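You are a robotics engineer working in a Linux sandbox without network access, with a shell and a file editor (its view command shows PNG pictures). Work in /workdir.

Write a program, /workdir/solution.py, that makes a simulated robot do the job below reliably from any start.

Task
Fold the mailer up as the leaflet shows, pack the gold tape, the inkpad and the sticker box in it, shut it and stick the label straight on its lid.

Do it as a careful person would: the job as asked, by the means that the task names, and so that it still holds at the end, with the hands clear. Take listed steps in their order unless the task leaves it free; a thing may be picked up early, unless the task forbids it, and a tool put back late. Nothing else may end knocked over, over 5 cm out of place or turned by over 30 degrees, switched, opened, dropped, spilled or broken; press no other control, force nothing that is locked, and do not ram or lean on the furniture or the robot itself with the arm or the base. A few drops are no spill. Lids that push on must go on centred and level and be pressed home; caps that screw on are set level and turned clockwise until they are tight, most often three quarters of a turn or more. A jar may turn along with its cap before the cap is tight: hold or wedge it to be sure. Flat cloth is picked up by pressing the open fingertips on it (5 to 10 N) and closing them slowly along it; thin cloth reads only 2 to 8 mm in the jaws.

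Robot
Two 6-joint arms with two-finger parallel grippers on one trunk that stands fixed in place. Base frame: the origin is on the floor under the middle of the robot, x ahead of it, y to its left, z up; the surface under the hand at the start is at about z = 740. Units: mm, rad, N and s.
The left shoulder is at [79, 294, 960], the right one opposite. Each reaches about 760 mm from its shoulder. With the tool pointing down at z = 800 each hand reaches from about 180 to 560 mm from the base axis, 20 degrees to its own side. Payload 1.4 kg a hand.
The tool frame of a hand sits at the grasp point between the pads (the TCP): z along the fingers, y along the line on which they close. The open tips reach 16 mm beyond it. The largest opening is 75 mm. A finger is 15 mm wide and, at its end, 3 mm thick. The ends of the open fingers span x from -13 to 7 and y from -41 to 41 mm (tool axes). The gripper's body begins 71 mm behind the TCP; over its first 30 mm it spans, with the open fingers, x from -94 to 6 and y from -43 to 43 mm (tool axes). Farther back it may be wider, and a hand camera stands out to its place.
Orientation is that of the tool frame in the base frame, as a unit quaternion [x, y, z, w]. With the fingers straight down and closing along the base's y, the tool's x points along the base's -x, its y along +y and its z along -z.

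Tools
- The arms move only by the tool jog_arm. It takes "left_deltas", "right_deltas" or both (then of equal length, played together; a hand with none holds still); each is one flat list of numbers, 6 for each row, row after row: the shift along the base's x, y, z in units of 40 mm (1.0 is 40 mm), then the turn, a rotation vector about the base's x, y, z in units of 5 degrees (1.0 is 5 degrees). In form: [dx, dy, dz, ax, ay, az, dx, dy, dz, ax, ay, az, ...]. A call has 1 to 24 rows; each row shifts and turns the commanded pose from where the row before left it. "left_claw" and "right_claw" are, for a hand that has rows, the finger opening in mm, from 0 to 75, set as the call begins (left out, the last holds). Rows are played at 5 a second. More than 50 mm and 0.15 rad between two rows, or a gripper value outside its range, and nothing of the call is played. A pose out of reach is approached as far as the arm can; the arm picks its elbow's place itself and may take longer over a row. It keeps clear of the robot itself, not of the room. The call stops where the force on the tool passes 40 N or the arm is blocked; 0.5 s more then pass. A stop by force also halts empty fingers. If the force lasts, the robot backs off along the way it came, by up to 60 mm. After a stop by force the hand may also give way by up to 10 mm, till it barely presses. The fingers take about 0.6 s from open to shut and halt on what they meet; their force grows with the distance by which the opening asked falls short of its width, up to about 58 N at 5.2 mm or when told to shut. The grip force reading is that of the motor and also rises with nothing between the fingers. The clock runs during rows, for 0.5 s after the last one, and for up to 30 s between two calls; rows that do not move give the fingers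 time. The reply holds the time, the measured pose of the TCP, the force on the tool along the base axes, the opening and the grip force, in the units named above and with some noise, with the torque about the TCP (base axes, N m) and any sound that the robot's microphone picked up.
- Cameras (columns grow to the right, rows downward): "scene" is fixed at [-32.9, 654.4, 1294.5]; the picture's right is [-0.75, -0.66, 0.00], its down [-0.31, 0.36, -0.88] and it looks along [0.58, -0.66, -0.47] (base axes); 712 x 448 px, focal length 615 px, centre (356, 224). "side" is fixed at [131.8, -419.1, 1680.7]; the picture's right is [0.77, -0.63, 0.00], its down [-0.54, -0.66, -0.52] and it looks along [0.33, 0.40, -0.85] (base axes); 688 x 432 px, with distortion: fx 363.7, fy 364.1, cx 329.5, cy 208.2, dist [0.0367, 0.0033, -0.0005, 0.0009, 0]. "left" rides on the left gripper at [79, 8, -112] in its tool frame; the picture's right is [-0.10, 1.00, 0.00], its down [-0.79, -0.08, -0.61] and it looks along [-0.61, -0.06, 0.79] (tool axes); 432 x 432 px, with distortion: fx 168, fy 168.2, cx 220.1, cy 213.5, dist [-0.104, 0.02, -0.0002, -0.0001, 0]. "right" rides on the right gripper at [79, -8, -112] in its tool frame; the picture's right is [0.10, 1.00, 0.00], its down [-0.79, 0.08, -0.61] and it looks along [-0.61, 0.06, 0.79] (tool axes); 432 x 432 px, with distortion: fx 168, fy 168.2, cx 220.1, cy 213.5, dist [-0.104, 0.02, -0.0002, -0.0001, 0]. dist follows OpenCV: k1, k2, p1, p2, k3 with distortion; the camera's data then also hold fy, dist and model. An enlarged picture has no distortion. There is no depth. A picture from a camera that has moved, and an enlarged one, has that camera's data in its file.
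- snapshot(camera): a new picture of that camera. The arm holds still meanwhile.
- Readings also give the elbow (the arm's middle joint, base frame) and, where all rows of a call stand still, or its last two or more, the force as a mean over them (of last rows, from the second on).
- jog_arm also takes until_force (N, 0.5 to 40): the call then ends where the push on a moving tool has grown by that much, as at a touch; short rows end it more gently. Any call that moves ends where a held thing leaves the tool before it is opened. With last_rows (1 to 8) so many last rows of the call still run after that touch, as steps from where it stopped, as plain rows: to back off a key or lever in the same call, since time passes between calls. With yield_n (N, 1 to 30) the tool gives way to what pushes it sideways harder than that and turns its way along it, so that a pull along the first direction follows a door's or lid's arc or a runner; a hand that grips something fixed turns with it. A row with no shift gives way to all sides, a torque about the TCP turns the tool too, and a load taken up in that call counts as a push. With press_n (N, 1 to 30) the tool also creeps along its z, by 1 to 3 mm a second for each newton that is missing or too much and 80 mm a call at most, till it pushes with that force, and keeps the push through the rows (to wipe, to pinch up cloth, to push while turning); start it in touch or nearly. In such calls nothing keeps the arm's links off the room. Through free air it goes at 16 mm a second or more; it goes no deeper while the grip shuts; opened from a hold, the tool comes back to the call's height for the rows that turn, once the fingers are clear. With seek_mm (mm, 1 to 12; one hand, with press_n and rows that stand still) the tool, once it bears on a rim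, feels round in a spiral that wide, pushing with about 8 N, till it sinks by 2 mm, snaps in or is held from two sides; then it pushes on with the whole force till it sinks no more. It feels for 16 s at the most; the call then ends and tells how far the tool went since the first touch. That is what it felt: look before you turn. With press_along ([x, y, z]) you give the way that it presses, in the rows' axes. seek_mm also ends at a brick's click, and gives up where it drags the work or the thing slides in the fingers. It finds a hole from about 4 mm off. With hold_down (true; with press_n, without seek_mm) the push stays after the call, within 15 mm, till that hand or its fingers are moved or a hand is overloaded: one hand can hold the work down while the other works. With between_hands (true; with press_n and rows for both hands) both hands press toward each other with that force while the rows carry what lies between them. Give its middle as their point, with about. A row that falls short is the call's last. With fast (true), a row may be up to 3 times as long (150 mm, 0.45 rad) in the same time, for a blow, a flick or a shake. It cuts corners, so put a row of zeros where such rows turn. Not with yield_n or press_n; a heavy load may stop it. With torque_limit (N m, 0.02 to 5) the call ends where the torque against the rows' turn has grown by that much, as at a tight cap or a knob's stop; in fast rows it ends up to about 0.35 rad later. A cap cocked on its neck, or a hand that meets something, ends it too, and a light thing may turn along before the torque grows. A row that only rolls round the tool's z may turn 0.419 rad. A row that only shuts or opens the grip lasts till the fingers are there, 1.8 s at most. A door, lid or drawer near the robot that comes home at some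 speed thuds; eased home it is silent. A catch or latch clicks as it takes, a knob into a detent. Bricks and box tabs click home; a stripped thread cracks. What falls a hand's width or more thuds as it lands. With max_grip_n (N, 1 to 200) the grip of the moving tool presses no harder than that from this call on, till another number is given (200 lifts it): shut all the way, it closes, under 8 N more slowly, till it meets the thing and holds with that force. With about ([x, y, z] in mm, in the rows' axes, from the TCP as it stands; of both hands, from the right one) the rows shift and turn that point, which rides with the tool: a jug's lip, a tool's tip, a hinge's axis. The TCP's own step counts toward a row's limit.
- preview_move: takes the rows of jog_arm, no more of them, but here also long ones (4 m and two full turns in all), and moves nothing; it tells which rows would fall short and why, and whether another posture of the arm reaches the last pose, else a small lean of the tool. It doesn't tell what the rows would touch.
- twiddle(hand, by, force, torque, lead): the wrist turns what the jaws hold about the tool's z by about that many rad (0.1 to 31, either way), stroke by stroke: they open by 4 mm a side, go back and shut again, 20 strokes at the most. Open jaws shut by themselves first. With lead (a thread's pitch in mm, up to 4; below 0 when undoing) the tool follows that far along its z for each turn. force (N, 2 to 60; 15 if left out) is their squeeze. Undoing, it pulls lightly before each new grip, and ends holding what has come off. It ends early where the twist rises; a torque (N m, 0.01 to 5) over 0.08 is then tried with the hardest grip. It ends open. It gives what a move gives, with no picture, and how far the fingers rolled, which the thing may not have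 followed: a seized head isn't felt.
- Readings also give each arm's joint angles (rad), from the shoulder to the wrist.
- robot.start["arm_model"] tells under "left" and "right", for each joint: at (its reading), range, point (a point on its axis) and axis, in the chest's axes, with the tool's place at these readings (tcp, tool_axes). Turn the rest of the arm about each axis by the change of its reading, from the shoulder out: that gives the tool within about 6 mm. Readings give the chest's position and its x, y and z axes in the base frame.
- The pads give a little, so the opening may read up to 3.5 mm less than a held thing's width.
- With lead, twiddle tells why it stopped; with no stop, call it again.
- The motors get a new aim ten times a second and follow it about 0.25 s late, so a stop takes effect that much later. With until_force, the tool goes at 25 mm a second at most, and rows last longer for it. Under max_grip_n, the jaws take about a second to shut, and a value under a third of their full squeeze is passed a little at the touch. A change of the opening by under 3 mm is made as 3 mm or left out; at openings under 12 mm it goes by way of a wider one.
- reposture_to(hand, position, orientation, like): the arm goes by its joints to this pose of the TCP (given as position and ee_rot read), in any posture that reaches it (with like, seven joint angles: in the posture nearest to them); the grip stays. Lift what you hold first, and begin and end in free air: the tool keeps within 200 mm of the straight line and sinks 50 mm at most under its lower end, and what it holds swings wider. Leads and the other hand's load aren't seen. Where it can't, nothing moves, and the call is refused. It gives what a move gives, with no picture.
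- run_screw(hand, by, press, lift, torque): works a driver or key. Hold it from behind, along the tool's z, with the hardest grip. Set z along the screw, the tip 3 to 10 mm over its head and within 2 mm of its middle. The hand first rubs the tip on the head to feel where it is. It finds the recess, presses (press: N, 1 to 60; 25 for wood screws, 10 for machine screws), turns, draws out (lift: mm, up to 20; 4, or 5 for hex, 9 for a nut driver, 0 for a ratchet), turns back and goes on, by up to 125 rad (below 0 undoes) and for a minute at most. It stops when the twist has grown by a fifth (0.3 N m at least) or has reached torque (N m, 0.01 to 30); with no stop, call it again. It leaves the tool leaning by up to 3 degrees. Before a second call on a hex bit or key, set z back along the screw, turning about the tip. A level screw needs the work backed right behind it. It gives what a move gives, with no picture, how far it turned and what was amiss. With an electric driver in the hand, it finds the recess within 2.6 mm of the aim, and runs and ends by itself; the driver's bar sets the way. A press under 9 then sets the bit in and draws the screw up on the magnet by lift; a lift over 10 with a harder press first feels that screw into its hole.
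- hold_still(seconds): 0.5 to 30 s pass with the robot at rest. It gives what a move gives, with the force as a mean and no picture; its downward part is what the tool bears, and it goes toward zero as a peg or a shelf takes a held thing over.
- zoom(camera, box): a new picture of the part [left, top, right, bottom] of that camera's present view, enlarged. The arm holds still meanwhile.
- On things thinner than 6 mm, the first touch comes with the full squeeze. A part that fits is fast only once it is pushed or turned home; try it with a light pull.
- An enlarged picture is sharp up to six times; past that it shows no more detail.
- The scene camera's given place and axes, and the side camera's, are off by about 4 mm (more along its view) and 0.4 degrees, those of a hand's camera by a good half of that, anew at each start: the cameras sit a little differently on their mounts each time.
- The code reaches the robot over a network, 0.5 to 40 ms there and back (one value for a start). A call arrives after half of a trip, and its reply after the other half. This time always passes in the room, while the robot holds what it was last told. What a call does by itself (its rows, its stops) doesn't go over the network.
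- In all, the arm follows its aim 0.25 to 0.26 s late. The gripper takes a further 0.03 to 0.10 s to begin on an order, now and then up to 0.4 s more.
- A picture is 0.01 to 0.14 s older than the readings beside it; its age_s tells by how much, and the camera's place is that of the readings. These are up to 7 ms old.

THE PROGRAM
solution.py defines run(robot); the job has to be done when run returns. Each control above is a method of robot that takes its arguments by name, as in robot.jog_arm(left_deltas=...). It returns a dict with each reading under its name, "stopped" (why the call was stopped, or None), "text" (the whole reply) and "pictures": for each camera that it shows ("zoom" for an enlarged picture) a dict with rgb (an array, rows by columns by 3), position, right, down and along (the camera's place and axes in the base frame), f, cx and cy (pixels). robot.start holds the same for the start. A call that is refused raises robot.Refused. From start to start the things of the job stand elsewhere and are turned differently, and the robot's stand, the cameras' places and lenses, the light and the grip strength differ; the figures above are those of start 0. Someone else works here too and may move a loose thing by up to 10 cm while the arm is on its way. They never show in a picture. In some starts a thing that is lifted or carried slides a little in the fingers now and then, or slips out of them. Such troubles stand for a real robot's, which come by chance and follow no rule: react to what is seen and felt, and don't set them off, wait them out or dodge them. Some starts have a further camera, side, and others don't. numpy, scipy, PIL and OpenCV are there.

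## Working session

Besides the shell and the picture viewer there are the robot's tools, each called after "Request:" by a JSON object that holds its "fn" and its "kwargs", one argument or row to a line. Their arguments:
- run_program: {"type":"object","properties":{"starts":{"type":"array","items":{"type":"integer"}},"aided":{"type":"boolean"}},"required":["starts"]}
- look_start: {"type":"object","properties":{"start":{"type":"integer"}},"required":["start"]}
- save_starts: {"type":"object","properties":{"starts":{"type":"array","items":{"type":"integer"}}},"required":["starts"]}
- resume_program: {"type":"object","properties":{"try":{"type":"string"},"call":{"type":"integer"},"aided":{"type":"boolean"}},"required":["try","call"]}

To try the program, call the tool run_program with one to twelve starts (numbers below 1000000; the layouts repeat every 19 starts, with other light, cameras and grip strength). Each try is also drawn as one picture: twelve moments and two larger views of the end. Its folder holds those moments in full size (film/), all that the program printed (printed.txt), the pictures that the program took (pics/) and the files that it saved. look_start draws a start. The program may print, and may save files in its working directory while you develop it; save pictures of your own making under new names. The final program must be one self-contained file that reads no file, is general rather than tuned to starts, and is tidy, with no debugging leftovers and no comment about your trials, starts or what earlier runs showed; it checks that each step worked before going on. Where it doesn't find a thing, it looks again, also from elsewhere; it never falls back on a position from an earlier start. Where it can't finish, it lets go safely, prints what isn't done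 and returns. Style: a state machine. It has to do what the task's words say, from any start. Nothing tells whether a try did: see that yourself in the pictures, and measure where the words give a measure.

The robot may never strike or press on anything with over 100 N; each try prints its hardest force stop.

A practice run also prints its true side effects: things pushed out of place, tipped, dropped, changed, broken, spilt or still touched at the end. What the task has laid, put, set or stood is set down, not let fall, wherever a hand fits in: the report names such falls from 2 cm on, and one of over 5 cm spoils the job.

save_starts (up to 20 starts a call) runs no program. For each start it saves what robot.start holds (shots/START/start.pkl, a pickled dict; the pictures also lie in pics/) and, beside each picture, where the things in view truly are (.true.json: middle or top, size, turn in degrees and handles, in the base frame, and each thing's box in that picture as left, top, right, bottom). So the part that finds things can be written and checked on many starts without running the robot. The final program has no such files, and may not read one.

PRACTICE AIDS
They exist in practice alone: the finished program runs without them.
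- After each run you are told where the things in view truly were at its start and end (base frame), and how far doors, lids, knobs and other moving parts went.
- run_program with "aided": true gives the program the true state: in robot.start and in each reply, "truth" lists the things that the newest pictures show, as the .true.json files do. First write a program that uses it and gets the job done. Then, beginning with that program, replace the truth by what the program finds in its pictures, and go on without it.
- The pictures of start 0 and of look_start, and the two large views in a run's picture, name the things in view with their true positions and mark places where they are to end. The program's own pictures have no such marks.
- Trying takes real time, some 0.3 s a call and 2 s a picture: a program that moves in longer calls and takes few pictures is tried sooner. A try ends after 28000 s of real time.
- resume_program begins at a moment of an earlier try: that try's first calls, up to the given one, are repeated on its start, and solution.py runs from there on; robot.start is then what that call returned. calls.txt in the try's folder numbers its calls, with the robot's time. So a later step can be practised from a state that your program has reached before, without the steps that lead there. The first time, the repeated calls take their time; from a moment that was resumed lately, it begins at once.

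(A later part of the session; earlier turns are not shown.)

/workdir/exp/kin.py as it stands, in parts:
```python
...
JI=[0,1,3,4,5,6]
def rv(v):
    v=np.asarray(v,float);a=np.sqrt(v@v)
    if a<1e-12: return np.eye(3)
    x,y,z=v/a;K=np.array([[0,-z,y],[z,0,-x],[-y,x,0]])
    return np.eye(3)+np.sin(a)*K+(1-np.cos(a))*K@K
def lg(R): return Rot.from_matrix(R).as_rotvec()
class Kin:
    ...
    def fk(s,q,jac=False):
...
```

View /tmp/m.png

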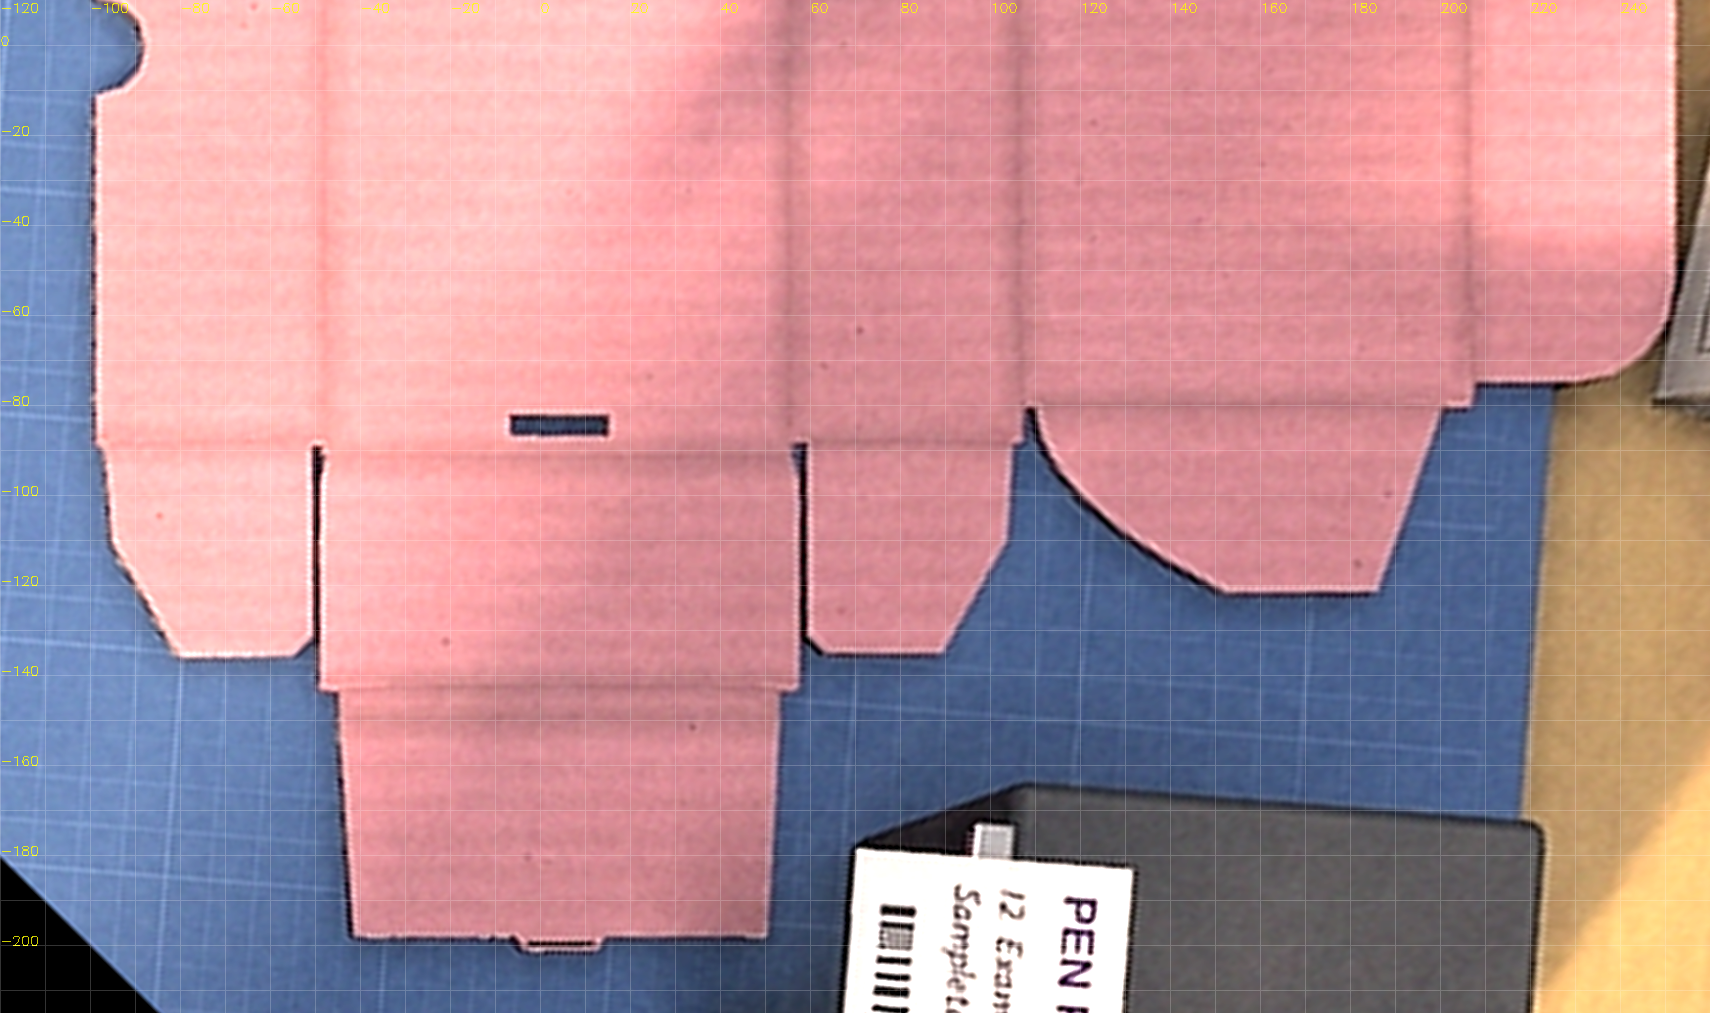

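```bash
cd /workdir; cat > exp/vis0.py <<'EOF'
import sys; sys.path.insert(0,'exp')
from kin import *
import cv2
from scipy.optimize import least_squares
half=[(-91.3,0),(-92.1,4.2),(-94.5,7.8),(-98.1,10.2),(-102.3,11),(-102.3,87.5),(-100.3,87.5),(-98.5,109),(-85,134.7),(-58.5,134.7),(-54.5,130.5),(-53,130.5),(-53,142),(-48.5,142),(-48.5,148.5),(-45.7,197.5),(-9.5,197.5),(-8,200.7),(8,200.7),(9.5,197.5),(45.7,197.5),(48.5,148.5),(48.5,142),(53,142),(53,130.5),(54.5,130.5),(58.5,134.7),(85,134.7),(98.5,109),(100.3,87.5),(102.3,87.5),(102.3,79.5),(106,79.5),(109.5,90),(119,101),(134,112),(148,120.7),(181,120.7),(195,79.5),(202.3,79.5),(202.3,74.5),(227,74.5),(234.7,73),(241.1,68.6),(245.5,62.2),(247,54.5),(247,0)]
OUT=np.array(half+[(x,-y) for x,y in half[-2:0:-1]])
PT=[];NR=[];SEG=[]
for i,(a,b) in enumerate(zip(OUT,np.roll(OUT,-1,0))):
    L=np.linalg.norm(b-a)
    if L<7: continue
    t=(b-a)/L
    for s in np.linspace(2.5,L-2.5,int(L/3)): PT.append(a+t*s);NR.append([-t[1],t[0]]);SEG.append(i)
PT=np.c_[PT,np.zeros(len(PT))];NR=np.c_[NR,np.zeros(len(PT))];SEG=np.array(SEG)
def cam(p): return np.array(p['position'],float),Rot.from_matrix(np.array([p['right'],p['down'],p['along']]).T).as_matrix()
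def proj(p,c,R,P):
    d=(P-c)@R;z=np.maximum(d[:,2],1e-3);x=d[:,0]/z;y=d[:,1]/z;r=x*x+y*y
    if 'dist' in p:
        k1,k2,p1,p2,k3=p['dist'];g=1+k1*r+k2*r*r
        x,y=x*g+2*p1*x*y+p2*(r+2*x*x),y*g+p1*(r+2*y*y)+2*p2*x*y
    return np.clip(np.c_[p['cx']-.5+p['f']*x,p['cy']-.5+p.get('fy',p['f'])*y],-1e4,1e4),(d[:,2]>10)&(r<5)
def fit(p,c,R,mc,myaw,draw=False):
    M=rv([0,0,np.radians(myaw+90)]);P=PT@M.T+mc;N=NR@M.T
    im=p['rgb'].astype('f4');H,W=im.shape[:2]
    L=np.log(im+8);pink=(L[...,0]-L[...,1]>.1)&(L[...,0]+L[...,2]-2*L[...,1]>.1)&(im[...,0]>70)&(L[...,0]-L[...,2]>0)
    dark=cv2.dilate(cv2.erode((im.max(2)<60).astype('u1'),np.ones((5,5))),np.ones((13,13)))
    pk=pink.astype('f4')
    for rg in (30,20,12,6,4,3):
        u,ok=proj(p,c,R,P);t=proj(p,c,R,P+np.cross(N,[0,0,1]))[0]-u;n=np.c_[t[:,1],-t[:,0]];n/=np.linalg.norm(n,axis=1)[:,None]+1e-9
        n*=np.sign(((proj(p,c,R,P+N)[0]-u)*n).sum(1))[:,None]
        ok&=(u>4).all(1)&(u<[W-5,H-5]).all(1)
        s=np.arange(-rg-3,rg+3.01,.5);G=(u[:,None]+n[:,None]*s[None,:,None]).astype('f4')
        a=cv2.remap(pk,G[...,0],G[...,1],1,borderMode=1);cs=np.cumsum(a,1);sc=(cs[:,6:-6]-cs[:,:-12])-(cs[:,12:]-cs[:,6:-6])
        k=np.argmax(sc-np.abs(s[6:-6])*1./rg,1);ok&=sc[np.arange(len(k)),k]>4;d=s[6:-6][k]+.25
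        e=u+n*d[:,None]
        s2=np.arange(-2.5,2.51,.25);G=(e[:,None]+n[:,None]*s2[None,:,None]).astype('f4');a=cv2.remap(im,G[...,0],G[...,1],1,borderMode=1)
        g=np.maximum(-np.diff(a[...,0],axis=1),0)**2;ok&=a[:,0,0]-a[:,:,0].min(1)>30
        e=e+n*((g@(s2[1:]-.125))/(g.sum(1)+1e-6))[:,None]
        ei=np.clip(e.round().astype(int),0,[W-1,H-1]);ok&=dark[ei[:,1],ei[:,0]]==0
        if ok.sum()<30:return None
        f=lambda v:((proj(p,c+v[:3],rv(v[3:]/200)@R,P[ok])[0]-e[ok])*n[ok]).sum(1)
        r=least_squares(f,np.zeros(6),loss='cauchy',f_scale=max(.4,rg/8));c=c+r.x[:3];R=rv(r.x[3:]/200)@R
    sd=np.sqrt(np.diag(np.linalg.inv(r.jac.T@r.jac)))*.3
    mm=np.abs(((proj(p,c,R,P+N)[0]-proj(p,c,R,P)[0])*n).sum(1))
    return dict(c=c,R=R,n=(abs(r.fun)<1).sum(),rms=np.median(abs(r.fun)),sd=sd,res=(np.where(ok)[0],-r.fun/mm[ok],mm[ok]))
if __name__=='__main__':
    np.set_printoptions(precision=1,suppress=True,linewidth=200)
    am,log=pickle.load(open(sys.argv[1]+'/log.pkl','rb'))
    m=[t for t in log[0]['s']['truth'] if t['name']=='mailer'][0]
    D=[]
    for l in log:
        h=l['h']
        if h not in('left','right') or l['box']:continue
        p=l['s']['pictures'][h];c,R=cam(p)
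        f=fit(p,c,R,np.array(m['centre'][:2]+[754.8]),m['yaw'])
        if not f: continue
        tp=np.array(l['r'][h+'_position']);tR=Rot.from_quat(l['r'][h+'_ee_rot']).as_matrix();q=np.array(l['r'][h+'_joint angles'])[JI]
        dR=f['R']@R.T;tp2=f['c']+dR@(tp-c)
        if len(D)%2==0:print(h[0],f['n'],round(f['rms'],2),round(f['sd'].max(),2),q,'dp',tp2-tp,'rot(tool)',np.degrees(lg(dR))@tR)
        D.append(dict(h=h,q=q,qc=l['qc'],p=tp,R=tR,p2=tp2,R2=dR@tR,f=f,c=c,cR=R))
    pickle.dump((am,D),open(sys.argv[1]+'/fits.pkl','wb'))
EOF
python3 exp/vis0.py runs/005_start14
```

```text
l 210 0.22 1.12 [0.4 0.8 0.8 1.2 1.7 0.3] dp [ 0.8 -4.2  1.8] rot(tool) [ 0.5 -2.1  1.9]
l 302 0.11 0.41 [0.  0.7 1.6 1.1 1.  0.5] dp [-0.8 -0.1 -5.2] rot(tool) [ 1.1 -2.1  3.8]
l 188 0.18 0.62 [0.4 0.5 1.7 0.4 1.6 0.6] dp [-0.3 -3.1  3. ] rot(tool) [ 1.  -2.   2.1]
l 201 0.17 0.56 [ 0.5  1.   1.   0.9  1.2 -0.2] dp [ 3.7 -0.9 -1.2] rot(tool) [-0.8 -2.   2.5]
l 320 0.13 0.51 [ 0.8  0.7  1.4  1.3  2.  -0.3] dp [ 1.7 -5.4 -6.1] rot(tool) [-0.8 -2.4  0.4]
l 312 0.14 0.49 [0.7 0.8 1.  1.4 2.2 1.1] dp [ 0.3 -2.2 -1.7] rot(tool) [ 1.9 -0.7  0.5]
l 283 0.12 0.35 [0.3 0.9 1.3 1.4 1.5 0.6] dp [ 0.5 -0.7 -6.4] rot(tool) [ 1.4 -2.7  2.5]
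l 271 0.15 0.38 [0.3 0.4 1.8 0.7 1.7 0.8] dp [-0.3 -2.   0.8] rot(tool) [ 2.  -1.5  1.8]
l 217 0.19 0.97 [0.7 1.  0.9 1.2 2.3 0.1] dp [ 1.  -2.8 -0.3] rot(tool) [ 0.2 -1.8  0.3]
l 320 0.11 0.38 [0.4 0.7 1.5 1.1 1.  1.1] dp [-2.5 -1.7 -3.8] rot(tool) [ 2.  -1.3  3.7]
l 240 0.18 0.26 [0.2 0.5 2.  0.3 1.4 0.9] dp [-1.4 -0.9  2.3] rot(tool) [ 1.7 -1.3  2.6]
l 205 0.13 0.46 [ 0.8  0.7  1.4  0.6  1.8 -0.5] dp [ 1.1 -4.1  2.5] rot(tool) [-1.3 -1.9  1.3]
l 264 0.16 0.26 [ 0.6  0.7  1.2  0.9  1.8 -0.8] dp [ 2.1 -5.6 -0. ] rot(tool) [-1.7 -1.5  1.3]
l 207 0.14 0.57 [0.3 0.6 1.6 1.  1.9 1.3] dp [-0.5 -3.1 -0.8] rot(tool) [ 2.3 -0.4  1.5]
l 241 0.19 0.37 [0.5 0.6 1.5 0.9 2.1 0.7] dp [-0.7 -2.7  0. ] rot(tool) [ 1.4 -1.5  1.1]
l 229 0.19 0.71 [ 0.4  0.6  1.4  0.7  1.8 -0.1] dp [ 2.2 -2.5  3.1] rot(tool) [-0.4 -2.1  1.3]
l 292 0.1 0.36 [0.3 0.5 1.7 1.  1.5 0.7] dp [ 1.5 -1.4 -2. ] rot(tool) [ 1.5 -2.   2.4]
r 292 0.1 0.42 [0.7 0.8 1.2 1.1 1.4 0.9] dp [-0.3  0.7 -2.4] rot(tool) [ 0.1 -1.3 -0. ]
r 296 0.09 0.3 [0.8 1.2 0.4 1.1 1.4 1.4] dp [-1.   0.8 -2.9] rot(tool) [-0.3 -1.1 -0.3]
r 346 0.15 0.17 [0.6 0.9 1.2 0.8 1.3 0.4] dp [-2.2  2.1 -1.8] rot(tool) [ 1.  -0.9 -0.6]
r 338 0.16 0.27 [0.7 0.7 1.2 0.9 1.3 0.2] dp [-2.4  2.2 -2.3] rot(tool) [ 1.2 -1.  -0.6]
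r 251 0.13 0.3 [ 1.   0.7  1.6  0.4  1.9 -0.4] dp [-0.8  1.5 -1. ] rot(tool) [ 1.3  0.4 -0.1]
r 330 0.13 0.21 [ 0.8  0.3  2.   0.   1.6 -0.2] dp [-0.9  0.7 -0. ] rot(tool) [ 1.2 -0.1 -0.5]
r 304 0.08 0.35 [ 0.8  0.3  2.2 -0.   1.6  1.4] dp [-1.8  0.6 -0.6] rot(tool) [-0.3 -1.1 -0.3]
r 344 0.18 0.23 [ 0.8  0.7  1.3  0.9  1.7 -0.6] dp [-2.5  4.2 -1.2] rot(tool) [ 1.5  0.2 -0.4]
r 288 0.16 0.32 [0.4 0.7 1.5 0.6 1.2 1.5] dp [-5.   3.3 -1.7] rot(tool) [-0.5 -1.  -0.8]
r 355 0.17 0.14 [ 0.8  0.5  1.7  0.3  1.7 -0.5] dp [-1.4  0.8  0.2] rot(tool) [ 1.5  0.1 -0.2]
r 302 0.16 0.32 [0.4 0.9 0.9 1.2 1.3 1.1] dp [-3.9  3.6 -1.1] rot(tool) [-0.2 -1.4 -0.6]
r 312 0.1 0.36 [0.9 0.7 1.5 0.6 1.6 1.5] dp [-2.2  1.6 -3. ] rot(tool) [-0.2 -0.9 -0.2]
r 253 0.14 0.24 [0.8 0.8 1.3 0.8 1.3 0.1] dp [ 0.2  0.4 -4. ] rot(tool) [ 1.4 -0.5 -0.3]
r 282 0.16 0.62 [1.  0.8 1.1 0.8 1.6 0.1] dp [-0.8  3.7 -3.9] rot(tool) [ 1.7 -0.4 -0.1]
r 199 0.16 0.98 [ 1.1  0.9  1.   0.6  1.7 -0.4] dp [ 0.6  1.2 -0.9] rot(tool) [ 1.3  0.8 -0.5]
r 300 0.13 0.41 [0.7 0.8 1.2 1.1 1.7 1.4] dp [-1.5  1.2 -3.1] rot(tool) [-0.6 -1.4  0.1]
```

```bash
cd /workdir; cat > exp/an2.py <<'EOF'
import sys; sys.path.insert(0,'exp')
from vis0 import *
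np.set_printoptions(precision=2,suppress=True,linewidth=200)
am,D=pickle.load(open(sys.argv[1]+'/fits.pkl','rb'))
for h in ('left','right'):
    K=Kin(am[h]);d=[x for x in D if x['h']==h and x['f']['sd'].max()<.7]
    E=[]
    for x in d:
        p,R,J,P=K.fk(x['q'],True)
        e=np.r_[x['p2']-x['p'],lg(x['R2']@x['R'].T)]
        dq=np.linalg.solve(J,e)*1000
        A=J[3:].T
        com=[((P[1]+P[2])/2,1.5,1),((P[2]+P[3])/2,1.,2),(P[3],.45,3),(P[5],.4,4),(p+R@[-35,0,-90],.7,5)]
        tg=np.array([sum(A[j]@np.cross(c-P[j],[0,0,-9.81*m])/1000 for c,m,k in com if k>=j) for j in range(6)])
        E.append((dq,tg,np.sign(x['qc']-x['q']),x['q']))
    for j in range(6):
        print(h,j)
        o=sorted(E,key=lambda e:e[1][j] if j else e[3][0])
        print(' '.join(f"{e[1][j] if j else e[3][0]:.2f}{'+' if e[2][j]>0 else '-'}:{e[0][j]:.0f}" for e in o))
# outline residuals
import collections
S=collections.defaultdict(list)
for x in D:
    i,r,mm=x['f']['res']
    for a,b,c in zip(i,r,mm):
        if c>.6:S[SEG[a]].append(b)
print(' '.join(f"{tuple(OUT[k].tolist())}:{np.median(v):.1f}" for k,v in sorted(S.items())))
EOF
python3 exp/an2.py runs/005_start14
```

```text
left 0
0.02-:5 0.13-:6 0.21-:6 0.26-:6 0.33-:6 0.33+:1 0.33-:10 0.33-:6 0.33-:7 0.36-:9 0.36-:9 0.37-:5 0.43-:10 0.43-:12 0.44+:4 0.45+:-2 0.45-:9 0.46+:2 0.49+:2 0.49+:2 0.57+:9 0.61+:5 0.62+:10 0.65+:10 0.66+:4 0.66+:8 0.77+:9 0.78+:10
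left 1
4.08-:-29 5.91-:-20 6.47-:-26 7.52-:-29 7.60-:-24 8.05+:-32 8.55-:-27 8.80+:-27 8.81-:-24 8.94-:-34 9.18-:-19 9.29+:-31 9.39+:-25 9.52-:-17 9.59-:-29 9.64-:-28 9.82+:-24 9.90+:-17 9.94+:-33 10.22+:-36 10.53+:-35 11.01-:-22 11.12+:-21 11.32+:-39 11.69+:-36 12.38-:-31 12.59+:-59 13.01+:-148
left 2
3.94-:61 3.96+:35 4.08-:52 4.18-:58 4.45-:37 4.46+:46 4.49-:42 4.60+:42 4.65-:42 4.70-:60 4.72+:37 4.76+:42 4.80-:68 4.87+:33 4.94-:72 5.01+:21 5.06-:45 5.07-:47 5.19+:47 5.24-:299 5.24+:64 5.25-:37 5.27+:42 5.29-:113 5.31+:36 5.34+:23 5.38+:32 5.45-:41
left 3
-0.72+:-79 -0.48-:-66 -0.43+:-73 -0.42+:-64 -0.38+:-78 -0.27+:-78 -0.19-:-57 -0.14+:-60 -0.14+:-73 -0.07+:-69 -0.04-:-64 0.19-:-56 0.21+:-54 0.21+:-91 0.26-:-72 0.27-:-59 0.28+:-192 0.30+:-56 0.37-:-58 0.48-:-54 0.59-:-46 0.60-:-59 0.60-:-55 0.62+:-50 0.63-:-39 0.68-:-45 0.75-:-51 0.77-:-35
left 4
-0.36+:-9 -0.32-:-3 -0.31+:-0 -0.30+:-1 -0.22+:3 -0.17+:8 -0.16-:-5 -0.16+:3 -0.14+:-2 -0.14-:-2 -0.06+:-2 -0.05+:-3 -0.01-:9 -0.00+:-8 0.02+:8 0.06-:6 0.06-:5 0.09-:1 0.09-:4 0.10-:0 0.13-:3 0.15-:2 0.15-:2 0.19-:6 0.20-:4 0.25-:5 0.35-:1 0.38-:3
left 5
-0.03+:-34 -0.03-:-34 -0.03-:-32 -0.02+:-36 -0.02+:-32 -0.02+:-32 -0.02-:-29 -0.01+:-29 -0.01-:-31 -0.01+:-30 -0.01-:-21 -0.01+:-37 -0.01+:-31 -0.01-:-27 -0.00-:-31 -0.00+:-34 -0.00-:-32 -0.00+:-31 -0.00+:-38 0.00+:-30 0.01+:-33 0.01+:-32 0.02+:-30 0.02+:-27 0.02-:-25 0.02-:-27 0.02-:-18 0.02-:-25
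right 0
0.39-:16 0.41-:17 0.56+:7 0.57+:17 0.60-:19 0.60-:14 0.62+:9 0.63-:16 0.67-:14 0.67-:15 0.67+:8 0.72-:16 0.73-:16 0.73-:15 0.74-:14 0.74+:12 0.78+:13 0.78+:14 0.79+:9 0.79+:8 0.80+:11 0.82-:19 0.83+:9 0.84+:13 0.86+:10 0.86-:24 0.87+:12 0.91+:11 0.92+:12 0.98+:16 1.03+:11
right 1
7.50-:-5 8.06-:-1 9.77-:-4 9.88+:-18 10.54-:-15 10.55-:9 10.60-:3 10.67-:-22 10.69+:-9 10.74-:-1 10.81-:-1 10.83-:-1 10.95+:-13 11.02+:-14 11.03+:-13 11.25-:-15 11.41-:-7 11.42+:-7 11.50-:-2 11.78+:-14 11.82-:-3 11.86+:9 12.16+:-35 12.18+:-26 12.36+:-11 12.57+:-16 12.60+:-15 12.83+:-24 13.22+:-99 13.33+:-8 13.52+:-65
right 2
4.73+:13 4.75+:29 4.98-:27 5.00-:26 5.05-:52 5.07+:9 5.12+:38 5.18+:-3 5.21+:16 5.24-:64 5.24-:17 5.26+:13 5.27+:5 5.28-:30 5.28-:28 5.28+:13 5.29-:203 5.29+:12 5.31+:41 5.33-:18 5.34-:31 5.38-:22 5.44+:14 5.48-:53 5.52-:139 5.57+:21 5.60-:19 5.62-:42 5.64-:0 5.65-:25 5.68-:35
right 3
-0.01+:-28 -0.01+:-49 0.04-:-29 0.10+:-35 0.13+:-36 0.17+:-47 0.17+:-16 0.26+:-17 0.28+:-30 0.29-:-121 0.30+:-17 0.31-:-21 0.32+:-18 0.32-:-18 0.33+:-27 0.41+:-42 0.42-:-25 0.55+:-39 0.55-:-36 0.55+:-83 0.56-:-18 0.58-:-6 0.58+:-14 0.58+:-24 0.62-:-16 0.63+:-26 0.66-:-19 0.69-:-17 0.80-:-19 0.89-:-16 0.94-:-9
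right 4
-0.27+:33 -0.24+:29 -0.15+:22 -0.12+:17 -0.11+:20 -0.10+:31 -0.09+:29 -0.06-:23 -0.03+:29 -0.02-:34 -0.02+:21 -0.01-:23 -0.00+:36 0.01+:20 0.02+:21 0.02-:27 0.03+:20 0.04+:25 0.07-:32 0.11+:23 0.15-:22 0.16-:29 0.18-:20 0.18-:31 0.20+:27 0.21-:26 0.22-:22 0.23-:30 0.25-:24 0.26-:20 0.31-:19
right 5
-0.04+:5 -0.03+:6 -0.03+:4 -0.02+:7 -0.02-:7 -0.02-:5 -0.02-:11 -0.02-:6 -0.02-:7 -0.02+:6 -0.02+:6 -0.02-:9 -0.02+:3 -0.02-:13 -0.01+:9 -0.01+:1 -0.01+:6 -0.01+:11 -0.01-:11 -0.00+:12 -0.00+:14 -0.00-:11 0.00+:9 0.01+:7 0.01+:2 0.01+:4 0.01-:12 0.01-:11 0.02-:6 0.02-:19 0.03-:8
(-102.3, 11.0):-0.0 (-100.3, 87.5):0.2 (-98.5, 109.0):0.1 (-85.0, 134.7):-0.0 (-53.0, 130.5):-0.2 (-48.5, 148.5):0.1 (-45.7, 197.5):-0.0 (-8.0, 200.7):-1.9 (9.5, 197.5):-0.1 (45.7, 197.5):0.1 (53.0, 142.0):-0.1 (58.5, 134.7):-0.2 (85.0, 134.7):0.0 (98.5, 109.0):0.2 (102.3, 87.5):0.7 (106.0, 79.5):1.4 (109.5, 90.0):1.7 (119.0, 101.0):1.7 (134.0, 112.0):1.1 (148.0, 120.7):0.4 (181.0, 120.7):0.3 (195.0, 79.5):0.1 (202.3, 74.5):0.0 (227.0, 74.5):-0.2 (234.7, 73.0):-0.5 (245.5, -62.2):-0.8 (241.1, -68.6):-0.5 (234.7, -73.0):-0.3 (227.0, -74.5):0.1 (202.3, -79.5):0.5 (195.0, -79.5):0.5 (181.0, -120.7):0.4 (148.0, -120.7):1.1 (134.0, -112.0):1.7 (119.0, -101.0):1.7 (109.5, -90.0):1.3 (102.3, -79.5):0.4 (100.3, -87.5):0.2 (98.5, -109.0):0.1 (85.0, -134.7):-0.1 (53.0, -130.5):-0.0 (48.5, -148.5):0.2 (45.7, -197.5):-0.1 (8.0, -200.7):-1.8 (-9.5, -197.5):-0.1 (-45.7, -197.5):0.1 (-53.0, -142.0):-0.1 (-58.5, -134.7):0.1 (-85.0, -134.7):0.1 (-98.5, -109.0):0.2 (-102.3, -87.5):-0.0
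```

```bash
cd /workdir; sed -i 's/(106,79.5),(109.5,90),(119,101),(134,112),(148,120.7),(181,120.7),(195,79.5)/(105,79.5),(108,90.5),(117.8,102.3),(133,113.4),(147.5,121.1),(181.2,121.1),(195.4,79.5)/' exp/vis0.py; python3 exp/vis0.py runs/005_start14 >/dev/null; cat > exp/an3.py <<'EOF'
import sys; sys.path.insert(0,'exp')
from vis0 import *
np.set_printoptions(precision=2,suppress=True,linewidth=200)
am,D=pickle.load(open(sys.argv[1]+'/fits.pkl','rb'))
for h in ('left','right'):
    K=Kin(am[h]);d=[x for x in D if x['h']==h and x['f']['sd'].max()<.7 and x['f']['rms']<.25]
    B={};Y=[]
    def add(n,M,sd): B.setdefault(n,([],sd))[0].append(M)
    for x in d:
        p,R,J,P=K.fk(x['q'],True)
        Y.append(np.r_[x['p2']-x['p'],lg(x['R2']@x['R'].T)*200])
        A=J[3:].T.copy();J=J*np.r_[1,1,1,200,200,200][:,None]/1000
        com=[((P[1]+P[2])/2,1.5,1),((P[2]+P[3])/2,1.,2),(P[3],.45,3),(P[5],.4,4),(p+R@[-35,0,-90],.7,5)]
        tg=np.array([sum(A[j]@np.cross(c-P[j],[0,0,-9.81*m])/1000 for c,m,k in com if k>=j) for j in range(6)])
        def tw(c,Rm): return np.c_[np.r_[Rm,np.zeros((3,3))],np.r_[np.cross(Rm.T,p-c).T,Rm*200]/1000]
        add('off',J,40);add('cam',tw(x['c'],R),[3,3,3,5,5,5]);add('box',tw([430,93,755],np.eye(3))[:,[0,1,2,5]],[.5,.5,.3,6])
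        add('flex',(J*tg)[:,1:5],[3,3,20,20]);add('dir',J*np.sign(x['qc']-x['q']),5);add('gsign',(J*np.tanh(tg/.05))[:,3:5],5)
        add('gain',J*(x['q']-[.6,.7,1.3,.8,1.57,.4]),20);add('base',tw(P[0],np.eye(3)),[3,3,3,10,10,10]);add('tool',tw(p,R),[5,5,5,40,40,40])
    Y=np.concatenate(Y)
    for names in (['off','cam','box'],['off','cam','box','flex'],['off','cam','box','flex','dir'],['off','cam','box','flex','dir','gsign'],['off','cam','box','flex','dir','gsign','gain'],['off','cam','box','flex','dir','gsign','base'],['off','cam','box','flex','dir','gsign','tool'],list(B)):
        A=np.hstack([np.vstack(B[n][0]) for n in names]);sd=np.concatenate([np.ones(B[n][0][0].shape[1])*B[n][1] for n in names])
        v=np.linalg.solve(A.T@A/.4**2+np.diag(1/sd**2),A.T@Y/.4**2);r=(Y-A@v).reshape(-1,6)
        print(h,names[3:],r.std(0))
        if names[-1]=='gsign' or len(names)==len(B):
            i=0
            for n in names:
                k=B[n][0][0].shape[1];print('    ',n,v[i:i+k]);i+=k
EOF
python3 exp/an3.py runs/005_start14
```

```text
left [] [0.75 1.24 0.75 0.56 0.89 0.84]
left ['flex'] [0.61 1.13 0.56 0.39 0.48 0.8 ]
left ['flex', 'dir'] [0.56 0.53 0.48 0.33 0.38 0.34]
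left ['flex', 'dir', 'gsign'] [0.51 0.49 0.48 0.34 0.42 0.34]
     off [  9.03 -22.89  10.82 -47.54  -1.84 -34.63]
     cam [-0.83  0.95  0.91 -3.17  0.3   0.28]
     box [-4.65  2.46 -0.43  7.5 ]
     flex [1.28 0.42 5.4  1.67]
     dir [-3.05 -1.31 -0.97 -0.69 -1.28 -1.29]
     gsign [2.08 1.09]
left ['flex', 'dir', 'gsign', 'gain'] [0.46 0.48 0.47 0.35 0.42 0.33]
left ['flex', 'dir', 'gsign', 'base'] [0.43 0.36 0.31 0.22 0.3  0.28]
left ['flex', 'dir', 'gsign', 'tool'] [0.51 0.49 0.47 0.34 0.42 0.34]
left ['flex', 'dir', 'gsign', 'gain', 'base', 'tool'] [0.39 0.37 0.28 0.22 0.29 0.27]
     off [  3.83  -0.14   5.69 -45.1   -6.97 -19.09]
     cam [-0.33  0.57  0.27 -0.34 -0.19  0.34]
     box [-0.17  0.04 -0.    3.01]
     flex [ 0.55  0.44  3.63 -9.67]
     dir [-3.13 -1.03 -0.53 -0.67 -1.37 -0.66]
     gsign [1.63 0.87]
     gain [-2.34 -2.95 -4.74 -4.83 -9.32 -1.06]
     base [ -6.2    1.38  -0.47  -0.05 -12.72  -0.24]
     tool [-0.91  1.59  0.74 -3.15 -0.63 14.63]
right [] [1.2  1.32 1.05 0.56 0.74 0.73]
right ['flex'] [1.15 1.35 1.04 0.51 0.54 0.72]
right ['flex', 'dir'] [0.45 0.59 0.83 0.45 0.44 0.49]
right ['flex', 'dir', 'gsign'] [0.46 0.56 0.82 0.39 0.44 0.5 ]
     off [ 12.36  -5.49 -10.8  -22.54  19.88  -5.17]
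     cam [ 0.52 -0.86 -1.38  2.71  4.79 -0.35]
     box [ -1.12  -0.94  -0.35 -12.76]
     flex [  0.65   3.04   5.72 -10.92]
     dir [-3.08 -2.1  -0.44 -0.   -2.29 -1.36]
     gsign [-0.55  3.1 ]
right ['flex', 'dir', 'gsign', 'gain'] [0.46 0.5  0.83 0.38 0.43 0.5 ]
right ['flex', 'dir', 'gsign', 'base'] [0.36 0.4  0.3  0.31 0.4  0.23]
right ['flex', 'dir', 'gsign', 'tool'] [0.46 0.56 0.83 0.39 0.44 0.51]
right ['flex', 'dir', 'gsign', 'gain', 'base', 'tool'] [0.35 0.36 0.24 0.3  0.39 0.23]
     off [  5.73  -9.32   9.53 -20.01   8.41  -1.86]
     cam [ 0.15 -0.32 -0.4   0.25  0.25  0.09]
     box [-0.08  0.03 -0.02 -5.89]
     flex [ 1.41 -0.81  1.23 -5.71]
     dir [-2.91 -1.58 -0.55 -0.61 -2.46 -1.03]
     gsign [-0.02  0.7 ]
     gain [ -3.62 -11.31  -6.64  -5.79  -5.89   0.5 ]
     base [ -2.92   0.96  -1.92  -5.72 -13.49   0.36]
     tool [ 0.42 -0.89 -1.11  2.28  4.92  0.66]
```

```bash
cd /workdir
cat > exp/fing.py <<'EOF'
import sys; sys.path.insert(0,'exp')
from vis0 import *
import json
out=[]
for f,tip,yaw,ax in (('022',(415,365),38.,0),('027',(341,385),-52,1)):
    p=json.load(open(f'runs/003_start14/pics/{f}_zoom.json'));im=cv2.imread(f'runs/003_start14/pics/{f}_zoom.png')
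    c,R=cam(p);d=R@[(tip[0]-p['cx'])/p['f'],(tip[1]-p['cy'])/p['f'],1];T=np.array([304,258,947.]);T=c+d*((T-c)@d)/(d@d)
    M=rv([0,0,np.radians(yaw)])@np.diag([-1.,1,-1]);S=5
    a,z=np.meshgrid(np.arange(-110,20,1/S) if ax==0 else np.arange(-50,50,1/S),np.arange(-110,25,1/S))
    L=np.zeros(a.shape+(3,));L[...,ax]=a;L[...,2]=z-16
    u=proj(p,c,R,(L@M.T+T).reshape(-1,3))[0].reshape(a.shape+(2,)).astype('f4')
    o=cv2.remap(im,u[...,0],u[...,1],1);o=(255*(o/255)**.5).astype('u1');g=o.copy()
    g[::10*S]=255;g[:,::10*S]=255;o=cv2.addWeighted(o,.7,g,.3,0)
    for k in range(0,o.shape[1],20*S):cv2.putText(o,str(round(a[0,k])),(k,12),0,.45,(0,255,255))
    for k in range(0,o.shape[0],20*S):cv2.putText(o,str(round(z[k,0])),(0,k),0,.45,(0,0,255))
    out.append(o)
cv2.imwrite('/tmp/m.png',np.hstack(out))
EOF
python3 exp/fing.py
```

```text
(no output)
```

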